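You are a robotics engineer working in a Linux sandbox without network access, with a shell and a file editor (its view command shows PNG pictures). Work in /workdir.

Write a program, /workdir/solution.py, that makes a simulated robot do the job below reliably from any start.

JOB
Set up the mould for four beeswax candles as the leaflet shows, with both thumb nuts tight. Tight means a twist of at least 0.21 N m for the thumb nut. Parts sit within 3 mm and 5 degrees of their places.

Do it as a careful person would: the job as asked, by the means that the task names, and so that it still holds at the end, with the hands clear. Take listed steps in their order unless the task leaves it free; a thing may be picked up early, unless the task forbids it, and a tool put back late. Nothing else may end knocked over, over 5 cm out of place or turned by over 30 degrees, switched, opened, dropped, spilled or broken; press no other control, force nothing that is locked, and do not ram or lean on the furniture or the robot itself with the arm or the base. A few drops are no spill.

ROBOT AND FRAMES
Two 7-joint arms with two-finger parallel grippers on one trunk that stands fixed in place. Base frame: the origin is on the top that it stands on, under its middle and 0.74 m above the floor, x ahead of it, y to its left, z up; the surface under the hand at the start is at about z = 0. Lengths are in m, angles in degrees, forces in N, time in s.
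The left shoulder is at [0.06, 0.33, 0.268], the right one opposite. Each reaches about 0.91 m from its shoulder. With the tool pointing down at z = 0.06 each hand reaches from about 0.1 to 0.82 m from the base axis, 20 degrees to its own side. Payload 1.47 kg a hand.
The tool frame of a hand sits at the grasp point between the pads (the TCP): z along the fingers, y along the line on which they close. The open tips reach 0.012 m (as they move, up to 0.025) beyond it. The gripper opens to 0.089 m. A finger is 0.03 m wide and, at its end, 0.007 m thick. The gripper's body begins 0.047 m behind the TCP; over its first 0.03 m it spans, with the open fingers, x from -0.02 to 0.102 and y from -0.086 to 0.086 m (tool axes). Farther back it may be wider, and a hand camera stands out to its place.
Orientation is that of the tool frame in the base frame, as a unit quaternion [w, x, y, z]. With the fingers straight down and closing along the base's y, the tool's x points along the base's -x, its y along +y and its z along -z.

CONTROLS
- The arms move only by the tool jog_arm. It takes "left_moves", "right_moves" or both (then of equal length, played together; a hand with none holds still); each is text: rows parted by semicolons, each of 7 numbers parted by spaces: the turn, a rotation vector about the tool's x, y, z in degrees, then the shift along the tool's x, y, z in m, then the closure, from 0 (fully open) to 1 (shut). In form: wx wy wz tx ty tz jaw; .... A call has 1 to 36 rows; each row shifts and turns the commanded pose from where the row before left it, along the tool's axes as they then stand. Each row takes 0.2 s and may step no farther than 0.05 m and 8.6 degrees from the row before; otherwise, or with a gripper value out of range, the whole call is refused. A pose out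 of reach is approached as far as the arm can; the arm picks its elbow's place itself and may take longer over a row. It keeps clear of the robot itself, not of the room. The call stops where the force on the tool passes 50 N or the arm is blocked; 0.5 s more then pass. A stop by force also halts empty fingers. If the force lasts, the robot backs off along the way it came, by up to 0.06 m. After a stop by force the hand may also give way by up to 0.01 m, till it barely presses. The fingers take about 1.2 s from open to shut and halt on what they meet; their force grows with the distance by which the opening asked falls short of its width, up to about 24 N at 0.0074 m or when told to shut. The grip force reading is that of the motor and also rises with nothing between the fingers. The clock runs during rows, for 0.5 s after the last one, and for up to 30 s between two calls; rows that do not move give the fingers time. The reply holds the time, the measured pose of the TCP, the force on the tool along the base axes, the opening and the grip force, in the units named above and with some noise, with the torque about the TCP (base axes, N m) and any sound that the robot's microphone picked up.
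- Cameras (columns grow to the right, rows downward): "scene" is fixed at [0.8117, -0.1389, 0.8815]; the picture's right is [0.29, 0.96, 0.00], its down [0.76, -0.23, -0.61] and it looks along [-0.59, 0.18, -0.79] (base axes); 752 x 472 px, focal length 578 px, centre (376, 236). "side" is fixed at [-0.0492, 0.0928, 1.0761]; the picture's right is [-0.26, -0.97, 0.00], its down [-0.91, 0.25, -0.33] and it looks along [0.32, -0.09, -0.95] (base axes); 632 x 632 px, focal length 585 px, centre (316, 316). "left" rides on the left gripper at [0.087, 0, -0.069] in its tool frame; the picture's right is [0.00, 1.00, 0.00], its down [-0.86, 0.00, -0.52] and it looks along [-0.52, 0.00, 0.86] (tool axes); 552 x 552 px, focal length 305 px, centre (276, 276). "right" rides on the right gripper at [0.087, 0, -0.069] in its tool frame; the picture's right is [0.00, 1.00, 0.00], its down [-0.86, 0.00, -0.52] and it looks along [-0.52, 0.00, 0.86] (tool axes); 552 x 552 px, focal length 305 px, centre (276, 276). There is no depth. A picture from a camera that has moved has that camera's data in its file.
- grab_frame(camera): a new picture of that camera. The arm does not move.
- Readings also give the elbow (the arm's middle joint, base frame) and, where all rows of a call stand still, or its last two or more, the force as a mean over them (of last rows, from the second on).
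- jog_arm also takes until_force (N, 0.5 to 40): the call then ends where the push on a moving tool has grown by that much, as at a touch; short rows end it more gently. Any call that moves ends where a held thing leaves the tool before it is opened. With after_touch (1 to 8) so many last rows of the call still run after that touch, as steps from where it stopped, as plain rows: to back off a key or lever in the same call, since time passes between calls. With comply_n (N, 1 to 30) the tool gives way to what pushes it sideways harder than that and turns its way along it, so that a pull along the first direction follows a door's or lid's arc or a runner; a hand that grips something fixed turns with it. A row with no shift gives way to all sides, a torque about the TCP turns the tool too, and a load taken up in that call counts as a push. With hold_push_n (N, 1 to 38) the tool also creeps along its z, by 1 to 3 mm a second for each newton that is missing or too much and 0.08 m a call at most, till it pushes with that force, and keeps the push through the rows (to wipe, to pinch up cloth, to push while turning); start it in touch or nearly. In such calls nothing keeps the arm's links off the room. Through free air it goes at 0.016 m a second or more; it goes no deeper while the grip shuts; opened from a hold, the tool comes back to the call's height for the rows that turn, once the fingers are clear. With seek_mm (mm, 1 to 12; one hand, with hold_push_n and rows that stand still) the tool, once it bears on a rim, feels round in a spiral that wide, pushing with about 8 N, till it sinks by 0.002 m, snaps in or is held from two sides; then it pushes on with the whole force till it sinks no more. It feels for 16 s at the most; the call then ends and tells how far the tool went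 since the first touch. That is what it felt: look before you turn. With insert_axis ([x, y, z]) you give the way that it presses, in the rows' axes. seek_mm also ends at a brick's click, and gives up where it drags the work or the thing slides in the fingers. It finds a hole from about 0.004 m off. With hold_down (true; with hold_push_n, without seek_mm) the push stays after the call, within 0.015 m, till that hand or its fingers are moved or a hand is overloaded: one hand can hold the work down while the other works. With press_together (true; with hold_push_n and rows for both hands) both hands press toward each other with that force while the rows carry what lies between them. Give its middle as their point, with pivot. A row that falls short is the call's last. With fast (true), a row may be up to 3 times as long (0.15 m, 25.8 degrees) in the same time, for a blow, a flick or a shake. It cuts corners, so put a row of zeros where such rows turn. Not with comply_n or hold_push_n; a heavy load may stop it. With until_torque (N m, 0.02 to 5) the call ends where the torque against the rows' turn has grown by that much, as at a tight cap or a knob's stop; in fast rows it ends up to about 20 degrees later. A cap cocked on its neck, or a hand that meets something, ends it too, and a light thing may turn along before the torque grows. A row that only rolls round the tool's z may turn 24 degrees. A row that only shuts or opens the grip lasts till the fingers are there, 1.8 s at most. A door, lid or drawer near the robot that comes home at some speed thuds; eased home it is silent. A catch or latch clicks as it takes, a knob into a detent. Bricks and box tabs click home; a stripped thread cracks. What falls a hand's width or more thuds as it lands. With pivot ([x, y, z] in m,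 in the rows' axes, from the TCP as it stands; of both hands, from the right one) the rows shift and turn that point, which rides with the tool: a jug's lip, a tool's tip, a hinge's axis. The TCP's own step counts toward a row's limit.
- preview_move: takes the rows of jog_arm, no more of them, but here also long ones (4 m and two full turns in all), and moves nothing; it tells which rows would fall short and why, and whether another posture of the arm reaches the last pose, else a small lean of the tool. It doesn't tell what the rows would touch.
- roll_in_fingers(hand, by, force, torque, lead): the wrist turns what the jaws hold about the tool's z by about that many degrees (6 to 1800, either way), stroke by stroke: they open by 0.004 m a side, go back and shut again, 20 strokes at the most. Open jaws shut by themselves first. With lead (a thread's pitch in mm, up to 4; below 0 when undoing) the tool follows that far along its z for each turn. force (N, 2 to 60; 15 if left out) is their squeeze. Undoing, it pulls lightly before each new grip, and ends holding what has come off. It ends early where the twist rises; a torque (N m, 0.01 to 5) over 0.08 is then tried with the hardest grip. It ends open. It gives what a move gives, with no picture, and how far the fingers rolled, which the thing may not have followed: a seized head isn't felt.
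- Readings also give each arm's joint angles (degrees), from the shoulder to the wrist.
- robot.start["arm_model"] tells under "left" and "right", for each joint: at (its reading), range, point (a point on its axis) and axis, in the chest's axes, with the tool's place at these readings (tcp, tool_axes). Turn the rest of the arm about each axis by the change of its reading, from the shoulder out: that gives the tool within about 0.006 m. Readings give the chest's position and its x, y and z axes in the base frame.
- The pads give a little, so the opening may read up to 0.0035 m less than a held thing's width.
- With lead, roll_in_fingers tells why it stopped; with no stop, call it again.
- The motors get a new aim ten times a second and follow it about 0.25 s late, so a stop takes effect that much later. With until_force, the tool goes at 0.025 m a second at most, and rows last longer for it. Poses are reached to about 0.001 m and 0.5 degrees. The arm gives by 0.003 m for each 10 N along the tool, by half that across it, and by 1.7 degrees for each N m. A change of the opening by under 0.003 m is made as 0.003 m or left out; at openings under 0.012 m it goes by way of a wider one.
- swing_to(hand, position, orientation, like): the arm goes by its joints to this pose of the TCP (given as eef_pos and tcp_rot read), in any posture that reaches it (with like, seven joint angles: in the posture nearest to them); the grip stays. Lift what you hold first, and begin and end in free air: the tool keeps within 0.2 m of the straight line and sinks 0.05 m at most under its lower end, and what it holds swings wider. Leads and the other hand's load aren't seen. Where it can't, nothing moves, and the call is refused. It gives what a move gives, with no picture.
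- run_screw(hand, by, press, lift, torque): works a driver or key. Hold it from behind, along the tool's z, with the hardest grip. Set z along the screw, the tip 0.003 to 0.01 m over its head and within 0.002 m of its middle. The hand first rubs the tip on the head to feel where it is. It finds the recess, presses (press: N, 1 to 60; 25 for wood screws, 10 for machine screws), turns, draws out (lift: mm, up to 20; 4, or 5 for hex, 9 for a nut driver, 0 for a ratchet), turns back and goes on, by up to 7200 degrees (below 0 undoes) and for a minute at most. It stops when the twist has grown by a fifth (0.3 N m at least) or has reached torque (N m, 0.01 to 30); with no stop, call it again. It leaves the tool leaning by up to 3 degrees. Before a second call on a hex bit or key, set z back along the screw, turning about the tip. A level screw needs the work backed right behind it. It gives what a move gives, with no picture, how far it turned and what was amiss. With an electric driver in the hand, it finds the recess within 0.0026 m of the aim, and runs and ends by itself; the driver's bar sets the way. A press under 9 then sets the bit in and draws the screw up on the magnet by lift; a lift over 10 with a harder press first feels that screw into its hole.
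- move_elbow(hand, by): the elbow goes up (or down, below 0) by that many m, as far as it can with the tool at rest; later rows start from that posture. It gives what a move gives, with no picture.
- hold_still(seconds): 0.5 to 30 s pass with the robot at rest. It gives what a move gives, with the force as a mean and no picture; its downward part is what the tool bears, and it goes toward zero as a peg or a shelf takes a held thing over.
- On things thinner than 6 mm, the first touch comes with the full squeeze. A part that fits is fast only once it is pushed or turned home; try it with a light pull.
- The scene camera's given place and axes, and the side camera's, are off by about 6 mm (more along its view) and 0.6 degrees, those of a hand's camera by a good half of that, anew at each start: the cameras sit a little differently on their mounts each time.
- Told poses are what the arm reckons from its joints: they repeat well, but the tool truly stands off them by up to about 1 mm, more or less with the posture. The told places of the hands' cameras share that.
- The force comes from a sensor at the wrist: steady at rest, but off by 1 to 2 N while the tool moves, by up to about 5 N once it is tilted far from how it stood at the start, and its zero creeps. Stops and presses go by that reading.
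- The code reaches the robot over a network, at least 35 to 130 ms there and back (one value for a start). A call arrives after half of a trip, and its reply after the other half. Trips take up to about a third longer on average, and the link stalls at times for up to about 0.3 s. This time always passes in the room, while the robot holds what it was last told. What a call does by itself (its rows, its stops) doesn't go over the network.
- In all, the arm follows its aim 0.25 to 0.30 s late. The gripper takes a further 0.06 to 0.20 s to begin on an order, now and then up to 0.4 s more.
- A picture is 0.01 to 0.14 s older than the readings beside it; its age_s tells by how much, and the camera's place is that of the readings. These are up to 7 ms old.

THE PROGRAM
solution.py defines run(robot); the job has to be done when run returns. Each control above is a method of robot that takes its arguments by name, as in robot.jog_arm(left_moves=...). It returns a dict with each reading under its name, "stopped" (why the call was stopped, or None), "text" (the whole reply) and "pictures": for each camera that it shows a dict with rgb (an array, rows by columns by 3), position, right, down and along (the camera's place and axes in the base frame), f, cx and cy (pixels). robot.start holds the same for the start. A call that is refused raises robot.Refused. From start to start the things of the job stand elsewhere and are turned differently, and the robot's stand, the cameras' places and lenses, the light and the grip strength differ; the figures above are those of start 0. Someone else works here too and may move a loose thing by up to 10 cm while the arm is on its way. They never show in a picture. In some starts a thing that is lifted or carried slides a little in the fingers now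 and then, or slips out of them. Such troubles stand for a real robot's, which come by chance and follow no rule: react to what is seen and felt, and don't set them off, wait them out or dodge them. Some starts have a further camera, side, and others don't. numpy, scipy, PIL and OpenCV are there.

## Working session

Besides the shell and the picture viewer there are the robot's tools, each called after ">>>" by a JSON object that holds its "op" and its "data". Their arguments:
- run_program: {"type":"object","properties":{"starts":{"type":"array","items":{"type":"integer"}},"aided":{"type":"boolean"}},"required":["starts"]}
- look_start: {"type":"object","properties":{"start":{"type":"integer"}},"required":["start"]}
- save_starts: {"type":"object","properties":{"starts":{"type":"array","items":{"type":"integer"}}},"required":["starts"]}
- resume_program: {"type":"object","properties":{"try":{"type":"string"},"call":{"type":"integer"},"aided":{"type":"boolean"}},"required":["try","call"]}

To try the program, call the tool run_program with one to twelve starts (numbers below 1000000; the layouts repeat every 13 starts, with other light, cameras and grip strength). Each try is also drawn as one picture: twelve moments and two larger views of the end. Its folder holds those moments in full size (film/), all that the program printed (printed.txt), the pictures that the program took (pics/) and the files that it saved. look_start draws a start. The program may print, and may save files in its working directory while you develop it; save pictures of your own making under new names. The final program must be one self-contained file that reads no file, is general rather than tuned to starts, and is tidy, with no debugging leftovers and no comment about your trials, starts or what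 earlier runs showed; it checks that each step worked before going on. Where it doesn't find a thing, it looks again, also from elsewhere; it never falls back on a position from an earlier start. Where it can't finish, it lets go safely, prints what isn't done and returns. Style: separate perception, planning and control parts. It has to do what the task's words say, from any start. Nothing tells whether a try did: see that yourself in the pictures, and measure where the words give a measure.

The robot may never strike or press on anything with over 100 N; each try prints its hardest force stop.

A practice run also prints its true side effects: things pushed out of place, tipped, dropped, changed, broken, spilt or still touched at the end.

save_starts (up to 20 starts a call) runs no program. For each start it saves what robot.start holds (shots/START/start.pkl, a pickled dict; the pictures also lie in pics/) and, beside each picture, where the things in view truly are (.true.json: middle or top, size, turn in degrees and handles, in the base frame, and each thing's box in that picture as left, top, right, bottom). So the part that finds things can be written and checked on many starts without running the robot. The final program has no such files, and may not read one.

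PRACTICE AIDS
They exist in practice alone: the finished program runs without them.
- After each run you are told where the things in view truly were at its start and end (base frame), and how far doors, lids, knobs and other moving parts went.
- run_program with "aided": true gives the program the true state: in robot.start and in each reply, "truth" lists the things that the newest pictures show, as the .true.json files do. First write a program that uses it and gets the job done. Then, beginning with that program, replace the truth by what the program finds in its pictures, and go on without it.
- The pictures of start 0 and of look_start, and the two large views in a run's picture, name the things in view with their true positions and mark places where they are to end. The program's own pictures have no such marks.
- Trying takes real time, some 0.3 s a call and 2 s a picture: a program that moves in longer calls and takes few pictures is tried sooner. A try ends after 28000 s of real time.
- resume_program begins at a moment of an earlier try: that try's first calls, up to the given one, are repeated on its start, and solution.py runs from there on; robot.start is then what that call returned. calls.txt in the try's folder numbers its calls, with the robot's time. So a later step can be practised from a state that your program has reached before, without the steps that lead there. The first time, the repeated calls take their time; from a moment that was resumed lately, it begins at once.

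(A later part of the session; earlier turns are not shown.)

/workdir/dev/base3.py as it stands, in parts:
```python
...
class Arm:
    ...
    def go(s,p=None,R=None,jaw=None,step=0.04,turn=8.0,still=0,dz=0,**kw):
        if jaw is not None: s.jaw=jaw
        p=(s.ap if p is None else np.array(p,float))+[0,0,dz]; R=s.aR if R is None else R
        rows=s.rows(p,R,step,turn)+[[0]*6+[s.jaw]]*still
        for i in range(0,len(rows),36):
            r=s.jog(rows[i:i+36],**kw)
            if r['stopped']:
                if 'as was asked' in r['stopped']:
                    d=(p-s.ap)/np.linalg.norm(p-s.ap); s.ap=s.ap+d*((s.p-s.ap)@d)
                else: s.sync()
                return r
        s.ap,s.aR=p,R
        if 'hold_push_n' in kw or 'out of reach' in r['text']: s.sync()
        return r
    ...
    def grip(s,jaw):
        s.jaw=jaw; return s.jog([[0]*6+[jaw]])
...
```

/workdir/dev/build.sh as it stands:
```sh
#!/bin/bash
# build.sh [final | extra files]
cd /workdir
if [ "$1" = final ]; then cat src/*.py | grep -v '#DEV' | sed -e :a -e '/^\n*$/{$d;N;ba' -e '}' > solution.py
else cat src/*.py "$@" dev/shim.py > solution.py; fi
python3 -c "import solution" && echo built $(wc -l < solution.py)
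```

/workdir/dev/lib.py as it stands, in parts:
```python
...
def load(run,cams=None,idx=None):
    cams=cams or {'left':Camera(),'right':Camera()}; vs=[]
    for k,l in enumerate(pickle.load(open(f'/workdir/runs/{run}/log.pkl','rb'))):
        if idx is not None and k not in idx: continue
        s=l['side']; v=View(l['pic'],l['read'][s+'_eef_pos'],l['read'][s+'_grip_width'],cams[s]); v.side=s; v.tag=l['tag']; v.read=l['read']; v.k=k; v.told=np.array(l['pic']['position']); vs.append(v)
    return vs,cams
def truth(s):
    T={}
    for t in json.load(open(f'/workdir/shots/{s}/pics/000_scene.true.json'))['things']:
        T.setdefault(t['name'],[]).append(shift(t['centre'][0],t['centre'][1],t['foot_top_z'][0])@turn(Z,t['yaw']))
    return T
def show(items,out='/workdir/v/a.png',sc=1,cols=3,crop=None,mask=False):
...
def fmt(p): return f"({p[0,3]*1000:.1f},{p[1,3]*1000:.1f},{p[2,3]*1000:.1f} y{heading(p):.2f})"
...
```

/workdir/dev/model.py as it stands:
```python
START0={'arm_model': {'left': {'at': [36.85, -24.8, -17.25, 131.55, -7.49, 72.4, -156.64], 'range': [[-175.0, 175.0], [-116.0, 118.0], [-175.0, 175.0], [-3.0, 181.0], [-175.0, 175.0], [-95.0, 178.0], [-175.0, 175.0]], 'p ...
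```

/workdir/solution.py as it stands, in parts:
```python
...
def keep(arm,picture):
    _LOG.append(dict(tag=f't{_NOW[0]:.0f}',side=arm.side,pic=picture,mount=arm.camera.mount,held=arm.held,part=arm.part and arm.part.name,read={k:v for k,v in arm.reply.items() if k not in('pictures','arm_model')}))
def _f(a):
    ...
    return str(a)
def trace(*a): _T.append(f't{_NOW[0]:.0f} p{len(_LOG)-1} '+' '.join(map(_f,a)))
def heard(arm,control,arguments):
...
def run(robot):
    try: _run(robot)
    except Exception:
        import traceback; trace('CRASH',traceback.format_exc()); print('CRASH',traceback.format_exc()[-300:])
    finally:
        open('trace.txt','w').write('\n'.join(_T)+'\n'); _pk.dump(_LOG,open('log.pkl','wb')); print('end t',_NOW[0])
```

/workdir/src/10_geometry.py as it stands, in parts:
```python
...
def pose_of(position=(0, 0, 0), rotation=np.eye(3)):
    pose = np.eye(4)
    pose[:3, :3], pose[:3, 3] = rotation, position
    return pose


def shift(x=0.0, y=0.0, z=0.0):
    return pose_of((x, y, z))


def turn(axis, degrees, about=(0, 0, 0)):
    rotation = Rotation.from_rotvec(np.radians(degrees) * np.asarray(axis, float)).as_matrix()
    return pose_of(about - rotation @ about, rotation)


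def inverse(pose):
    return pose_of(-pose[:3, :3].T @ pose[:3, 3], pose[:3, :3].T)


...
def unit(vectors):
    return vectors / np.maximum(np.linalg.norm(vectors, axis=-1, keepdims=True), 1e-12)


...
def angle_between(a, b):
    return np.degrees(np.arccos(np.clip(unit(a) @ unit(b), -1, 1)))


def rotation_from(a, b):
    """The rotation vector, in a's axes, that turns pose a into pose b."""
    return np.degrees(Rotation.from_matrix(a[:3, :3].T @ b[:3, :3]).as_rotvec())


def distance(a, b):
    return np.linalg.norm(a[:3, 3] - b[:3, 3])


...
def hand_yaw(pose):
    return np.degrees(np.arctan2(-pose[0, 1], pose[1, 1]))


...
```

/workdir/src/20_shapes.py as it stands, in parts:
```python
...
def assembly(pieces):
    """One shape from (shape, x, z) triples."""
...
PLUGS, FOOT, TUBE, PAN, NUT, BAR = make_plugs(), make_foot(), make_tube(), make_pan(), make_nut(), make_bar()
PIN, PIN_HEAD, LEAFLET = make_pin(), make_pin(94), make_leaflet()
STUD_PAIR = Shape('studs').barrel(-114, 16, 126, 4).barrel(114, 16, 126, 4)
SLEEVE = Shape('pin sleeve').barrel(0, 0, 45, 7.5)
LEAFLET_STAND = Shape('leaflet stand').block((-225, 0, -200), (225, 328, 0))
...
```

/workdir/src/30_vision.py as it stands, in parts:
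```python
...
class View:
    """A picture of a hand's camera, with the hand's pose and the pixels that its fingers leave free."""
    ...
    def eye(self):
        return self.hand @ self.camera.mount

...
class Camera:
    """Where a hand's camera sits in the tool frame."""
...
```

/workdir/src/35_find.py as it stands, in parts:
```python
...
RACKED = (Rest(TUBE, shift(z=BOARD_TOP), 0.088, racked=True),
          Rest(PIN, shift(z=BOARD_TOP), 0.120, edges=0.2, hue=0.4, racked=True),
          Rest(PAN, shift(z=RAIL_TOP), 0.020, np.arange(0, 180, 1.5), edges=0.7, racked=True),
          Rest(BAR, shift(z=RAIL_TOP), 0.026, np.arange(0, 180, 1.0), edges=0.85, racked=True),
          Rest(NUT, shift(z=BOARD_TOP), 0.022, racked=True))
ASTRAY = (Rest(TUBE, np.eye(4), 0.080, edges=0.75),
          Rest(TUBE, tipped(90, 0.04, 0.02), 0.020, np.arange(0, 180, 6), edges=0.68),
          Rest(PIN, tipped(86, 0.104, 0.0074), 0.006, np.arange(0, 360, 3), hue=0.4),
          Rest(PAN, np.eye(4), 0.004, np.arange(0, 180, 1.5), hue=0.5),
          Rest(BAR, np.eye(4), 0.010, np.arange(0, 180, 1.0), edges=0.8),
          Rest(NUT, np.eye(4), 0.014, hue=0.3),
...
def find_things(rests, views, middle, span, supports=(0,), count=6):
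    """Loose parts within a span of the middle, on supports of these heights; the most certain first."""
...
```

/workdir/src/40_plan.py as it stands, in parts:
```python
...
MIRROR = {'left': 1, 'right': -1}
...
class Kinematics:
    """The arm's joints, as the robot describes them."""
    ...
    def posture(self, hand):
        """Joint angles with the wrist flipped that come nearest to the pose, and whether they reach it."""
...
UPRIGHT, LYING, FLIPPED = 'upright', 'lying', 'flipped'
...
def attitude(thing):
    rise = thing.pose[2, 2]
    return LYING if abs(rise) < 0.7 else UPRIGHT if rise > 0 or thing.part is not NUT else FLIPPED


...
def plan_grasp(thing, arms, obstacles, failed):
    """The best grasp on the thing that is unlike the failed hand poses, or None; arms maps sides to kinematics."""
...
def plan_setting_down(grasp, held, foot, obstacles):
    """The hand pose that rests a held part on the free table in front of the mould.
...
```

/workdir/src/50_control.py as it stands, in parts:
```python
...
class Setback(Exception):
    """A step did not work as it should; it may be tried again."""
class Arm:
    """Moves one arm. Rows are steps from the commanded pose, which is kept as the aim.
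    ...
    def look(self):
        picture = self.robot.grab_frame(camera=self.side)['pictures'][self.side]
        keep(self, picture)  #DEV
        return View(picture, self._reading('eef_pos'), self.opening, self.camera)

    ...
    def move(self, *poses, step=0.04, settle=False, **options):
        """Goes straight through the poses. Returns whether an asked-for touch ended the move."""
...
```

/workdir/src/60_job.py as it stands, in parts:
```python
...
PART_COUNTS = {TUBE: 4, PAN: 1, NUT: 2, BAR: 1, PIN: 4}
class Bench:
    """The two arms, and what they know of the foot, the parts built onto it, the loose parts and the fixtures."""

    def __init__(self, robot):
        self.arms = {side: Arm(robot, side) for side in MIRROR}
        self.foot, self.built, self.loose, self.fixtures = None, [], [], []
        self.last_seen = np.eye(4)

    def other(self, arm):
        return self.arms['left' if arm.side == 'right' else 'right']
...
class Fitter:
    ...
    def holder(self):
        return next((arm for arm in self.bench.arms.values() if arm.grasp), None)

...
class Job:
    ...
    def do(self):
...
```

```bash
cd /workdir; cat > dev/shim.py <<'EOF'

import pickle as _pk
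_LOG=[]; _T=[]; _NOW=[0]; _CK=[]; _RESTS=RACKED+ASTRAY; _START={}
np.set_printoptions(precision=2,suppress=True,linewidth=200)
def keep(arm,picture):
    p=dict(picture); p['rgb']=cv2.imencode('.png',p['rgb'])[1]
    _LOG.append(dict(tag=f't{_NOW[0]:.0f}',side=arm.side,pic=p,mount=arm.camera.mount,held=arm.held,part=arm.grasp and arm.grasp.part.name,read={k:v for k,v in arm.reply.items() if k not in('pictures','arm_model')}))
def _f(a):
    if isinstance(a,np.ndarray) and a.shape==(4,4):
        return '<'+' '.join(f'{v:.1f}' for v in a[:3,3]*1000)+'|'+' '.join(f'{v:.1f}' for v in rotation_from(np.eye(4),a))+'>'
    if isinstance(a,(list,tuple)): return '['+' '.join(map(_f,a))+']'
    if isinstance(a,(float,np.floating)): return f'{a:.4g}'
    return str(a)
def describe(t): return f'{t.part.name[-4:]}:{attitude(t)[:3]}{"R"*t.rest.racked}{(t.middle*1000).round().astype(int)}t{angle_between(t.pose[:3,2],Z):.0f}e{t.edges:.2f}h{t.hue:.1f}'
def trace(*a): _T.append(f't{_NOW[0]:.0f} p{len(_LOG)-1} '+' '.join(map(_f,a)))
def heard(arm,control,arguments):
    r=arm.reply; _NOW[0]=r['t']; s=r['stopped']
    if s and 'asked' not in s: trace('STOP',arm.side,arm.pose,s[:200])
    if 'out of reach' in r['text']: trace('REACH',arm.side,arm.pose)
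    for k,v in r.items():
        if 'sound' in k or 'heard' in k: trace('SOUND',k,v)
def _places(j): return j.tubes+j.pan+j.nuts+j.bar+j.pins
def checkpoint(j):
    b=j.bench; P=_places(j)
    if j.fitter.holder(): return
    _CK.append(dict(t=_NOW[0],foot=b.foot,built=[P.index(p) for p in b.built],z=[p.z for p in P],loose=[(_RESTS.index(t.rest),t.pose) for t in b.loose],
        fixtures=[(s is SLEEVE,p) for s,p in b.fixtures],arms={s:(a.camera.mount,a.aim,a.jaw) for s,a in b.arms.items()},walls={P.index(k):v for k,v in j.tightener.wall_heights.items()},
        steps=len(j.steps),start=_START,last=b.last_seen))
    trace('CK',len(_CK)-1,len(b.built))
def _restore(j,c):
    b=j.bench; P=_places(j); b.foot=c['foot']; b.built=[P[i] for i in c['built']]; b.last_seen=c['last']
    for p,z in zip(P,c['z']): p.z=z
    for i,pose in c['loose']:
        t=object.__new__(Thing); t.rest=_RESTS[i]; t.part=t.rest.part; t.pose=pose; t.edges=t.hue=1; b.loose.append(t)
    b.fixtures=[(SLEEVE if s else LEAFLET_STAND,p) for s,p in c['fixtures']]
    for s,a in b.arms.items(): a.camera.mount,a.aim,a.jaw=c['arms'][s]
    j.tightener.wall_heights={P[k]:v for k,v in c['walls'].items()}; j.steps=j.steps[-c['steps']:]
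_FAULTS=dict(globals().get('FAULTS',{})); _CARRIES={}; _swing=Arm.swing
def _faulty(arm,pose,joints):
    g=arm.grasp
    if g and distance(pose,arm.aim)>0.13 and g.attitude==UPRIGHT:
        n=g.part.name.split()[-1]; k=_CARRIES[n]=_CARRIES.get(n,-1)+1
        if (n,k) in _FAULTS:
            f=_FAULTS[n,k]; rng=np.random.default_rng(int(arm.aim[0,3]*1e5)%1000+k); f=rng.uniform(0.15,0.9) if f is None else f
            a=arm.aim; m=pose_of(a[:3,3]*(1-f)+f*pose[:3,3],a[:3,:3]@Rotation.from_rotvec(np.radians(rotation_from(a,pose))*f).as_matrix())
            _swing(arm,m,arm.kinematics.posture(m)[0]); arm.grasp=None; arm.jaw=1-(g.grip.width+0.012)/0.089
            arm.move(shift(*(0.06*unit(pose[:3,3]-a[:3,3])))@m,step=0.02); arm.let_go_at=arm.aim; trace('INJECTED',n,arm.aim)
            raise Setback(f'the {g.part.name} slipped out of the fingers (injected)')
    _swing(arm,pose,joints)
Arm.swing=_faulty
def run(robot):
    try:
        c=_pk.loads(RESUME) if 'RESUME' in globals() else None
        if c: robot.start.update(c['start'])
        _START.update({k:robot.start[k] for k in('arm_model','chest position')})
        j=Job(robot)
        if c: _restore(j,c)
        if 'experiment' in globals(): experiment(j,robot)
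        else: j.do()
    except Exception:
        import traceback; trace('CRASH',traceback.format_exc()); print('CRASH',traceback.format_exc()[-400:])
    finally:
        open('trace.txt','w').write('\n'.join(_T)+'\n'); _pk.dump(_LOG,open('log.pkl','wb')); _pk.dump(_CK,open('ck.pkl','wb')); print('end t',_NOW[0])
EOF
cat > dev/ck.py <<'EOF'
import sys,pickle,re
run,k=sys.argv[1],int(sys.argv[2]); c=pickle.load(open(f'/workdir/runs/{run}/ck.pkl','rb'))[k]
open('/workdir/dev/state.py','w').write(f'\nRESUME={pickle.dumps(c)!r}\n')
print(c['t'],c['built'],c['steps']); print(''.join(l[:90]+'\n' for l in open(f'/workdir/runs/{run}/calls.txt') if f" {c['t']:.1f}" in l[:30]))
EOF
head -3 runs/024_start2/calls.txt | cut -c1-150
cat >> dev/lib.py <<'EOF'
def trace(*a): pass
def describe(t): return f'{t.part.name[-4:]}:{attitude(t)[:3]}{"R"*t.rest.racked}{(t.middle*1000).round().astype(int)}t{angle_between(t.pose[:3,2],Z):.0f}e{t.edges:.2f}h{t.hue:.1f}'
_L={}
def loadm(run,idx):
    if run not in _L: _L.clear(); _L[run]=pickle.load(open(f'/workdir/runs/{run}/log.pkl','rb'))
    vs=[]
    for k in idx:
        l=_L[run][k]; c=Camera(); c.mount=l['mount']; s=l['side']; p=dict(l['pic'])
        if p['rgb'].ndim<3: p['rgb']=cv2.imdecode(p['rgb'],1)
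        v=View(p,l['read'][s+'_eef_pos'],l['read'][s+'_grip_width'],c); v.k=k; v.tag=s; v.held=l['held']; v.read=l['read']; vs.append(v)
    return vs
EOF
cat > dev/see.py <<'EOF'
exec(open('/workdir/dev/lib.py').read())
vs=loadm(sys.argv[1],eval(sys.argv[2])); sc=float(sys.argv[3]) if len(sys.argv)>3 else 0.7
show([(v,[]) for v in vs],sc=sc,cols=min(len(vs),int(sys.argv[4]) if len(sys.argv)>4 else 3))
EOF
cat > dev/p10.py <<'EOF'
exec(open('/workdir/dev/lib.py').read()); exec(open('/workdir/dev/model.py').read())
import time
arms={s:Kinematics(START0,s) for s in MIRROR}
for s in (0,2,3):
    vs=loadm(f'025_start{s}',[-4,-3]); foot=truth(s)['mould foot'][0]; found=[]
    for part in PART_COUNTS if 0 else (TUBE,PIN,NUT,PAN,BAR):
        t0=time.time(); th=find_things([r for r in ASTRAY if r.part is part],vs,(0.33,0.02),(0.2,0.2),(0,0.01,0.02),4)
        print(s,f'{time.time()-t0:.0f}s',*[describe(t) for t in th[:4]]); found+=[t for t in th if t.certainty>=1]
    for t in found:
        t0=time.time(); g=plan_grasp(t,arms,[(assembly([(FOOT,0,0),(PLUGS,0,0)]),foot),(STUD_PAIR,foot),(LEAFLET_STAND,truth(s)['mould leaflet'][0]@shift(y=-0.0965,z=-0)@turn(X,54))],[])
        print('   ',describe(t),g and (g.side,g.grip.width,g.grip.along,round(g.yaw),g.lean,g.rights),f'{time.time()-t0:.0f}s')
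        if g: h=plan_setting_down(g,inverse(g.hand)@t.pose,foot,[]); print('        put',fmt(h),round(hand_yaw(h)),round(angle_between(h[:3,2],-Z)),(h@inverse(g.hand)@t.pose)[:3,2].round(2),arms[g.side].posture(h)[1])
EOF
dev/build.sh; python3 dev/p10.py
```

```text
1 2.0 s swing_to
2 3.8 s swing_to
3 5.7 s swing_to
built 1712
0 5s tube:lyi[ 368 -113   21]t90e0.99h1.0 tube:lyi[ 269 -127   25]t98e0.91h1.0 tube:upr[ 215 -189   49]t0e0.78h1.0 tube:lyi[330 120  31]t93e0.50h1.0
0 8s  pin:lyi[283 -49  18]t77e0.86h0.9  pin:lyi[371 -84   7]t88e0.83h0.7  pin:lyi[299 136  25]t91e0.61h0.1  pin:lyi[275 124  21]t96e0.43h0.0
0 6s  nut:fli[271 192  16]t173e0.84h1.0  nut:fli[ 369 -175    6]t159e0.37h0.1  nut:lyi[ 277 -144   40]t76e0.08h0.1  nut:lyi[ 255 -174   16]t90e0.04h0.0
0 8s  pan:upr[327 176  19]t5e0.93h0.9
0 12s  bar:upr[259 146  21]t4e1.15h1.0
    tube:lyi[ 368 -113   21]t90e0.99h1.0 ('left', 0.04, 0.04, 0, 25, True) 1s
        put (354.4,31.9,50.1 y-92.00) 88 65 [-0.  0. -1.] True
    tube:lyi[ 269 -127   25]t98e0.91h1.0 ('left', 0.04, 0.055, 0, 25, True) 0s
        put (354.4,31.9,65.1 y-92.00) 88 65 [-0. -0. -1.] True
    tube:upr[ 215 -189   49]t0e0.78h1.0 ('right', 0.04, 0.0, 222, 0, False) 1s
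        put (353.9,19.3,81.9 y-92.00) 88 0 [ 0. -0.  1.] True
     pin:lyi[283 -49  18]t77e0.86h0.9 ('right', 0.003, 0.04, 180, 0, False) 0s
        put (353.3,2.3,30.4 y-92.00) 88 0 [ 0.03  1.   -0.  ] True
     pin:lyi[371 -84   7]t88e0.83h0.7 ('right', 0.015, 0.099, 180, 0, False) 0s
        put (355.4,61.3,27.0 y-92.00) 88 0 [0.03 1.   0.  ] True
     nut:fli[271 192  16]t173e0.84h1.0 ('left', 0.027, 0.0, 162, 20, True) 1s
        put (354.7,41.7,22.6 y-92.00) 88 70 [-0.03 -1.   -0.  ] True
     pan:upr[327 176  19]t5e0.93h0.9 ('left', 0.054, 0.0, 180, 0, False) 0s
        put (353.9,19.3,23.0 y88.00) -92 0 [ 0. -0.  1.] True
     bar:upr[259 146  21]t4e1.15h1.0 None 0s
2 5s tube:lyi[461   6  19]t90e1.13h1.0 tube:lyi[309  26  19]t90e0.96h1.0 tube:upr[ 207 -180   47]t0e1.01h1.0 tube:lyi[323 142  13]t77e0.71h1.0
2 7s  pin:lyi[ 229 -108   18]t83e0.86h0.7  pin:lyi[264  23  22]t83e0.84h0.8  pin:lyi[290  18  33]t103e0.49h0.1  pin:lyi[293 125  20]t84e0.54h0.0
2 5s  nut:fli[327 187  24]t170e0.91h0.4  nut:fli[276  80  18]t160e0.45h0.7  nut:upr[317 202   1]t21e0.30h0.4  nut:lyi[ 366 -141   26]t76e0.24h0.2
2 9s  pan:upr[318 196  20]t6e0.94h0.9
2 12s  bar:upr[ 372 -153   -2]t8e0.35h0.9  bar:upr[ 408 -170    8]t5e0.30h0.9  bar:upr[ 398 -160   33]t9e0.30h0.9
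    tube:lyi[461   6  19]t90e1.13h1.0 ('left', 0.04, 0.055, 0, 25, True) 0s
        put (359.5,25.6,65.1 y-93.00) 87 65 [-0. -0.  1.] True
    tube:lyi[309  26  19]t90e0.96h1.0 ('left', 0.04, 0.055, 0, 25, True) 1s
        put (359.5,25.6,65.1 y-93.00) 87 65 [-0.  0. -1.] True
    tube:upr[ 207 -180   47]t0e1.01h1.0 ('right', 0.04, 0.0, 226, 0, False) 1s
        put (358.8,12.9,81.9 y-93.00) 87 0 [0. 0. 1.] True
    tube:lyi[323 142  13]t77e0.71h1.0 ('left', 0.04, 0.055, 0, 25, True) 1s
        put (359.5,25.6,65.1 y-93.00) 87 65 [-0. -0.  1.] True
     pin:lyi[ 229 -108   18]t83e0.86h0.7 None 0s
     pin:lyi[264  23  22]t83e0.84h0.8 ('right', 0.015, 0.099, 180, -15, False) 0s
        put (361.4,61.3,29.0 y-93.00) 87 15 [ 0.05  1.   -0.  ] True
     nut:fli[327 187  24]t170e0.91h0.4 ('left', 0.027, 0.0, 152, 20, True) 1s
        put (360.0,35.4,22.6 y-93.00) 87 70 [-0.05 -1.   -0.  ] True
     pan:upr[318 196  20]t6e0.94h0.9 ('left', 0.054, 0.0, 180, 0, False) 0s
        put (358.8,12.9,23.0 y87.00) -93 0 [-0. -0.  1.] True
3 5s tube:lyi[ 329 -121   24]t99e1.00h1.0 tube:lyi[279 184  30]t76e0.99h1.0 tube:upr[ 220 -182   46]t0e1.02h1.0 tube:lyi[317 107  26]t86e0.46h1.0
3 7s  pin:lyi[283   0  23]t91e0.89h0.9  pin:lyi[293  31  13]t94e0.81h0.7  pin:lyi[285 126  27]t83e0.44h0.0  pin:lyi[319  44  19]t94e0.77h0.0
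3 6s  nut:upr[259  92  22]t9e1.12h0.9  nut:upr[257  60  22]t6e1.04h0.5  nut:fli[ 301 -181    9]t164e0.52h0.2  nut:fli[328 169  17]t158e0.55h0.0
3 9s  pan:upr[308 100  15]t4e0.80h0.7
3 12s  bar:upr[463  16  -2]t9e0.36h0.9  bar:upr[464 -15   8]t10e0.31h0.7  bar:upr[455  30  17]t9e0.24h0.9
    tube:lyi[ 329 -121   24]t99e1.00h1.0 ('left', 0.04, 0.055, 0, 20, True) 1s
        put (350.3,14.8,63.2 y-100.00) 80 70 [ 0. -0.  1.] True
    tube:lyi[279 184  30]t76e0.99h1.0 ('left', 0.04, 0.055, 0, 25, True) 1s
        put (350.1,14.0,65.1 y-100.00) 80 65 [ 0. -0.  1.] True
    tube:upr[ 220 -182   46]t0e1.02h1.0 ('right', 0.04, 0.0, 223, 0, False) 1s
        put (347.9,1.6,81.9 y-100.00) 80 0 [0. 0. 1.] True
     pin:lyi[283   0  23]t91e0.89h0.9 ('right', 0.003, 0.04, 180, 0, False) 0s
        put (345.0,-15.2,30.4 y-100.00) 80 0 [ 0.17  0.98 -0.  ] True
     pin:lyi[293  31  13]t94e0.81h0.7 ('left', 0.015, 0.099, 0, 20, True) 0s
        put (351.8,23.4,107.5 y-100.00) 80 70 [ 0. -0.  1.] True
     nut:upr[259  92  22]t9e1.12h0.9 ('left', 0.027, 0.0, 130, 5, False) 1s
        put (348.3,3.7,29.2 y80.00) -100 5 [-0.  0.  1.] True
     nut:upr[257  60  22]t6e1.04h0.5 ('left', 0.027, 0.0, 141, 11, False) 1s
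        put (348.8,6.2,28.9 y80.00) -100 11 [-0.  0.  1.] True
     pan:upr[308 100  15]t4e0.80h0.7 None 0s
```

>>> {"op": "run_program", "data": {"starts": [2]}}

```text
start 2: the program ran to its end; ended at 905 s after 667 calls; force stops 0; side effects: none; picture: runs/026_start2/film.png
truly, at the start (base frame, m): mould foot middle [0.224, 0.02, 0.063], turned -93.0 degrees; mould tube middle [0.208, -0.18, 0.048], turned -90.0 degrees; wick pin middle [0.358, -0.156, 0.065], turned -90.0 degrees; mould tube middle [0.208, -0.28, 0.048], turned -90.0 degrees; wick pin middle [0.358, -0.206, 0.065], turned -90.0 degrees; mould tube middle [0.288, -0.18, 0.048], turned -90.0 degrees; wick pin middle [0.357, -0.255, 0.065], turned -90.0 degrees; mould tube middle [0.288, -0.28, 0.048], turned -90.0 degrees; wick pin middle [0.357, -0.306, 0.065], turned -90.0 degrees; pouring pan middle [0.349, 0.337, 0.025], turned -85.0 degrees; wick bar middle [0.277, 0.33, 0.021], turned -85.0 degrees; thumb nut middle [0.213, 0.375, 0.015], turned -85.0 degrees; thumb nut middle [0.222, 0.275, 0.015], turned -85.0 degrees; mould leaflet middle [0.568, 0.127, 0.133], turned -80.0 degrees; mould pan board middle [0.289, 0.332, 0.008], turned -85.0 degrees; mould tube board middle [0.273, -0.23, 0.027], turned -90.0 degrees
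truly, at the end (base frame, m): mould foot middle [0.224, 0.02, 0.063], turned -93.0 degrees; mould tube middle [0.223, -0.005, 0.056], turned 132.0 degrees; wick pin middle [0.221, -0.054, 0.085], turned -94.0 degrees; mould tube middle [0.221, -0.053, 0.056], turned 162.0 degrees; wick pin middle [0.223, -0.006, 0.085], turned -93.0 degrees; mould tube middle [0.228, 0.091, 0.056], turned 144.0 degrees; wick pin middle [0.225, 0.042, 0.085], turned -94.0 degrees; mould tube middle [0.226, 0.043, 0.056], turned 163.0 degrees; wick pin middle [0.227, 0.09, 0.085], turned -92.0 degrees; pouring pan middle [0.224, 0.019, 0.104], turned -93.0 degrees; wick bar middle [0.224, 0.019, 0.119], turned -93.0 degrees; thumb nut middle [0.219, -0.094, 0.107], turned -140.0 degrees; thumb nut middle [0.23, 0.133, 0.107], turned -105.0 degrees; yellow t-shirt middle [0.287, -0.485, 0.033], its own corners (two of the hem, then the upper outer ends) [[0.29, -0.551, 0.002], [0.292, -0.495, 0.001], [0.385, -0.457, 0.001], [0.209, -0.543, 0.006]], the middle of its top edge [0.293, -0.403, 0.002], 20% lying open; mould pan board middle [0.289, 0.332, 0.008], turned -85.0 degrees; mould tube board middle [0.273, -0.231, 0.027], turned -90.0 degrees
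Setback: the thumb nut is not seen at its place.
Setback: the wick pin did not go in.
The mould is set up.
end t 904.7
```

```bash
cd /workdir; ls; wc -l src/*.py; cat runs/026_start2/printed.txt | head -30; wc runs/026_start2/trace.txt
```

```text
dev
pics
runs
shots
solution.py
src
src_v1
start0
v
   97 src/10_geometry.py
  203 src/20_shapes.py
  200 src/30_vision.py
  196 src/35_find.py
  237 src/40_plan.py
  173 src/50_control.py
  543 src/60_job.py
 1649 total
Setback: the thumb nut is not seen at its place.
Setback: the wick pin did not go in.
The mould is set up.
end t 904.7
  210  2114 11147 runs/026_start2/trace.txt
```

```bash
cd /workdir; cat src/10_geometry.py src/20_shapes.py
```

```text
"""Sets up the four-candle mould: tubes, pouring pan, thumb nuts, wick bar and wick pins."""
import copy

import cv2
import numpy as np
from scipy.ndimage import gaussian_filter1d, maximum_filter
from scipy.spatial.transform import Rotation

# ======================================================================================
# Geometry. Poses are 4 x 4 matrices, lengths are in m and angles in degrees.
# ======================================================================================
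MM = 0.001
X, Y, Z = np.eye(3)


def pose_of(position=(0, 0, 0), rotation=np.eye(3)):
    pose = np.eye(4)
    pose[:3, :3], pose[:3, 3] = rotation, position
    return pose


def shift(x=0.0, y=0.0, z=0.0):
    return pose_of((x, y, z))


def turn(axis, degrees, about=(0, 0, 0)):
    rotation = Rotation.from_rotvec(np.radians(degrees) * np.asarray(axis, float)).as_matrix()
    return pose_of(about - rotation @ about, rotation)


def inverse(pose):
    return pose_of(-pose[:3, :3].T @ pose[:3, 3], pose[:3, :3].T)


def carried(pose, points):
    return np.asarray(points) @ pose[:3, :3].T + pose[:3, 3]


def nudges(steps, about):
    """Poses for rows of (shift, rotation vector in degrees), turning about a point."""
    steps = np.atleast_2d(steps)
    poses = np.tile(np.eye(4), (len(steps), 1, 1))
    poses[:, :3, :3] = Rotation.from_rotvec(np.radians(steps[:, 3:6])).as_matrix()
    poses[:, :3, 3] = steps[:, :3] + about - poses[:, :3, :3] @ about
    return poses


def unit(vectors):
    return vectors / np.maximum(np.linalg.norm(vectors, axis=-1, keepdims=True), 1e-12)


def wrapped(degrees, period=360):
    return (degrees + period / 2) % period - period / 2


def heading(pose):
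    return np.degrees(np.arctan2(pose[1, 0], pose[0, 0]))


def angle_between(a, b):
    return np.degrees(np.arccos(np.clip(unit(a) @ unit(b), -1, 1)))


def rotation_from(a, b):
    """The rotation vector, in a's axes, that turns pose a into pose b."""
    return np.degrees(Rotation.from_matrix(a[:3, :3].T @ b[:3, :3]).as_rotvec())


def distance(a, b):
    return np.linalg.norm(a[:3, 3] - b[:3, 3])


def level_distance(a, b):
    return np.linalg.norm(a[:2, 3] - b[:2, 3])


def raised(pose, by):
    return shift(z=by) @ pose


def at_height(pose, z):
    return raised(pose, z - pose[2, 3])


def hand_down(position, yaw, lean=0.0):
    """A hand pose with the fingers down, leaning away from the hand's camera."""
    return shift(*position) @ turn(Z, yaw) @ turn(Y, 180 - lean)


def hand_yaw(pose):
    return np.degrees(np.arctan2(-pose[0, 1], pose[1, 1]))


def finger_reach(opening):
    """How far the finger tips reach beyond the TCP."""
    return np.sqrt(0.055 ** 2 - (opening / 2 - 0.009) ** 2) - 0.030


# ======================================================================================
# The parts. Each has its origin under its middle, z up and x along its length.
# ======================================================================================
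CELLS = (-0.072, -0.024, 0.024, 0.072)
STUDS = (-0.114, 0.114)
FOOT_TOP, PLUG_TOP, TUBE_TOP, PAN_TOP, END_WALL_TOP = 0.016, 0.025, 0.096, 0.100, 0.108
THREAD_START, NUT_TOP, BAR_TOP, STUD_TOP = 0.1078, 0.1143, 0.1243, 0.126
BOARD_TOP, RAIL_TOP = 0.008, 0.016
NUT_PITCH, PIN_SHAFT = 0.00125, 0.0965


class Shape:
    """A part's edges with the faces that meet in each, and patches that show its hue; all in mm.

    A hue is (log red/green, log green/blue).
    """

    def __init__(self, name, hue=None, patches=((0, 0, 0),)):
        self.name, self.hue, self.patches = name, hue, np.array(patches, float) * MM
        self.rows, self.barrels, self.blocks = [], [], []

    def _add(self, points, tangents, face_a, face_b, outline_only):
        parts = np.broadcast_arrays(points * MM, tangents, face_a, face_b)
        self.rows.append(np.column_stack([*parts, np.full(len(points), outline_only)]))
        return self

    def line(self, a, b, face_a, face_b, outline_only=False):
        a, b = np.array(a, float), np.array(b, float)
        count = max(2, int(np.linalg.norm(b - a) / 5))
        along = (np.arange(count)[:, None] + 0.5) / count
        return self._add(a + along * (b - a), unit(b - a), face_a, face_b, outline_only)

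    def ring(self, x, z, radius, slopes, outline_only=False):
        """A level circle between two faces whose normals rise by the given angles."""
        angles = np.linspace(0, 2 * np.pi, int(np.clip(radius * 2.5, 16, 40)), endpoint=False)
        outward = np.column_stack([np.cos(angles), np.sin(angles), 0 * angles])
        faces = [outward * np.cos(slope) + Z * np.sin(slope) for slope in np.radians(slopes)]
        return self._add(outward * radius + (x, 0, z), np.cross(Z, outward), *faces, outline_only)

    def hole(self, x, bottom, top, radius):
        return self.ring(x, top, radius, (90, 90)).ring(x, bottom, radius, (-90, -90))

    def barrel(self, x, bottom, top, radius):
        self.barrels.append(np.array([x, bottom, top, radius]) * MM)
        return self

    def disc(self, bottom, top, radius):
        self.ring(0, top, radius, (0, 90)).ring(0, bottom, radius, (0, -90))
        return self.barrel(0, bottom, top, radius)

    def block(self, low, high, outline_only=False):
        corners = np.array([low, high], float)
        self.blocks.append(corners * MM)
        for k in range(3):
            i, j = (k + 1) % 3, (k + 2) % 3
            for side_i, side_j in np.ndindex(2, 2):
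                ends = corners.copy()
                ends[:, i], ends[:, j] = corners[side_i, i], corners[side_j, j]
                if ends[1, k] - ends[0, k] > 7:
                    faces = np.eye(3)[[i, j]] * [[2 * side_i - 1], [2 * side_j - 1]]
                    self.line(*ends, *faces, outline_only)
        return self

    def edges(self, eye):
        """Points, tangents and outward directions of the edges seen from the eye."""
        rows = np.vstack(self.rows)
        sight = unit(eye - rows[:, :3])
        facing = [(rows[:, k:k + 3] * sight).sum(1) > 0.03 for k in (6, 9)]
        rows = rows[np.where(rows[:, 12], facing[0] ^ facing[1], facing[0] | facing[1])]
        found = [np.column_stack([rows[:, :6], rows[:, 6:9] + rows[:, 9:12]])]
        for x, bottom, top, radius in self.barrels:
            away = np.hypot(eye[0] - x, eye[1])
            if away < 1.3 * radius:
                continue
            count = max(2, int((top - bottom) / 0.004))
            heights = bottom + (np.arange(count) + 0.5) / count * (top - bottom)
            for side in (-1, 1):
                angle = np.arctan2(eye[1], eye[0] - x) + side * np.arccos(radius / away)
                outward = np.array([np.cos(angle), np.sin(angle), 0])
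                points = x * X + radius * outward + heights[:, None] * Z
                found.append(np.column_stack(np.broadcast_arrays(points, Z, outward)))
        found = np.vstack(found)
        found = found[~self._hidden(found[:, :3], eye)]
        return found[:, :3], found[:, 3:6], found[:, 6:9]

    @property
    def middle(self):
        corners = self.corners()
        return (corners.min(0) + corners.max(0)) / 2

    def corners(self):
        """Points that span the part."""
        return np.vstack([rows[:, :3] for rows in self.rows] + [[(x, 0, bottom)] for x, bottom, _, _ in self.barrels])

    def gap(self, points):
        """How far the nearest of the points stays from the part; below 0 inside it."""
        beyond = [np.maximum(low - points, points - high) for low, high in self.blocks]
        beyond += [np.column_stack([np.hypot(points[:, 0] - x, points[:, 1]) - radius,
                                    np.maximum(bottom - points[:, 2], points[:, 2] - top)])
                   for x, bottom, top, radius in self.barrels]
        return min((np.linalg.norm(np.maximum(b, 0), axis=1) + np.minimum(b.max(1), 0)).min() for b in beyond)

    def _hidden(self, points, eye):
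        rays = unit(eye - points) + 1e-9
        hidden = np.zeros(len(points), bool)
        for low, high in self.blocks:
            near, far = (low + 0.1 * MM - points) / rays, (high - 0.1 * MM - points) / rays
            enters, leaves = np.minimum(near, far).max(1), np.maximum(near, far).min(1)
            hidden |= leaves > np.maximum(enters, 0)
        for x, bottom, top, radius in self.barrels:
            with np.errstate(invalid='ignore'):
                offsets, level = points[:, :2] - (x, 0), (rays[:, :2] ** 2).sum(1)
                middle = -(offsets * rays[:, :2]).sum(1) / level
                half = np.sqrt(middle ** 2 - ((offsets ** 2).sum(1) - (0.97 * radius) ** 2) / level)
                ends = (np.array([[bottom + 0.1 * MM], [top - 0.1 * MM]]) - points[:, 2]) / rays[:, 2]
                enters = np.maximum(np.maximum(middle - half, ends.min(0)), 0)
                hidden |= np.minimum(middle + half, ends.max(0)) > enters
        return hidden


def spots(xs, ys, z):
    return [(x, y, z) for x in xs for y in ys]


def make_plugs():
    shape = Shape('plugs', (0.8, 0.15), spots(np.array(CELLS) / MM, (-8, 0, 8), 25))
    for x in np.array(CELLS) / MM:
        shape.ring(x, 16, 16.4, (0, -90), True).barrel(x, 16, 21.6, 16.4)
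        shape.ring(x, 21.6, 16.4, (0, 37), True).ring(x, 25.1, 13.8, (37, 90), True)
    return shape


def make_foot():
    shape = Shape('mould foot', (-0.19, 0.16), spots(range(-120, 121, 15), (-33, 33), 16))
    return shape.block((-130, -40, 0), (130, 40, 16), True)


def make_tube():
    return Shape('tube').disc(0, 80, 20).hole(0, 0, 80, 16.6)


def make_pan():
    shape = Shape('pouring pan', (0.72, 0.78), spots(range(-120, 121, 15), (-19, 19), 4))
    shape.block((-129, -27, 0), (129, 27, 4))
    for x in CELLS + STUDS:
        shape.hole(x / MM, 0, 4, 15 if x in CELLS else 4.5)
    for side in (-1, 1):
        shape.block((-98, side * 25.75 - 1.25, 4), (98, side * 25.75 + 1.25, 17))
        shape.block((side * 96.75 - 1.25, -24.5, 4), (side * 96.75 + 1.25, 24.5, 12))
    return shape


def make_nut():
    shape = Shape('thumb nut', (0.33, 0.7), spots((-7, 7), (-7, 0, 7), 9) + spots((0,), (-9, 9), 9))
    return shape.disc(4, 14, 13.4).ring(0, 0, 7, (0, -90)).barrel(0, 0, 4, 7).hole(0, 0, 14, 4.1)


def make_bar():
    shape = Shape('wick bar', (0.22, 0.32), spots(range(-96, 97, 16), (-5, 5), 10))
    shape.block((-129, -9, 0), (129, 9, 10))
    for x in CELLS + STUDS:
        shape.hole(x / MM, 0, 10, 2.5 if x in CELLS else 4.5)
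    return shape


def make_pin(shaft_from=0):
    shape = Shape('wick pin', (0.9, 0.16), spots((-3, 3), (-3, 3), 108) + spots((0,), (0,), 102))
    shape.barrel(0, shaft_from, 96.5, 1.5).barrel(0, 96.5, 111, 7.4).ring(0, 96.5, 7.4, (0, -90), True)
    return shape.ring(0, 111, 7.4, (0, 30)).ring(0, 114, 5.6, (30, 90))


def make_leaflet():
    return Shape('leaflet', (0, 0), spots(range(-200, 201, 20), (8,), 0)).block((-210, 0, -1), (210, 328, 0), True)


def assembly(pieces):
    """One shape from (shape, x, z) triples."""
    whole = Shape('mould')
    for shape, x, z in pieces:
        whole.rows += [rows + np.r_[x, 0, z, [0] * 10] for rows in shape.rows]
        whole.barrels += [barrel + (x, z, z, 0) for barrel in shape.barrels]
        whole.blocks += [block + (x, 0, z) for block in shape.blocks]
    return whole


PLUGS, FOOT, TUBE, PAN, NUT, BAR = make_plugs(), make_foot(), make_tube(), make_pan(), make_nut(), make_bar()
PIN, PIN_HEAD, LEAFLET = make_pin(), make_pin(94), make_leaflet()
STUD_PAIR = Shape('studs').barrel(-114, 16, 126, 4).barrel(114, 16, 126, 4)
SLEEVE = Shape('pin sleeve').barrel(0, 0, 45, 7.5)
LEAFLET_STAND = Shape('leaflet stand').block((-225, 0, -200), (225, 328, 0))
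GROUND = Shape('ground').block((-900, -900, -200), (900, 900, 0))


class Place:
    """Where a part belongs on the foot, and the height at which it first meets what guides it there."""

    def __init__(self, part, x, z, entry):
        self.part, self.x, self.z, self.entry = part, x, z, entry

    def pose(self, foot):
        return foot @ shift(self.x, 0, self.z)
```

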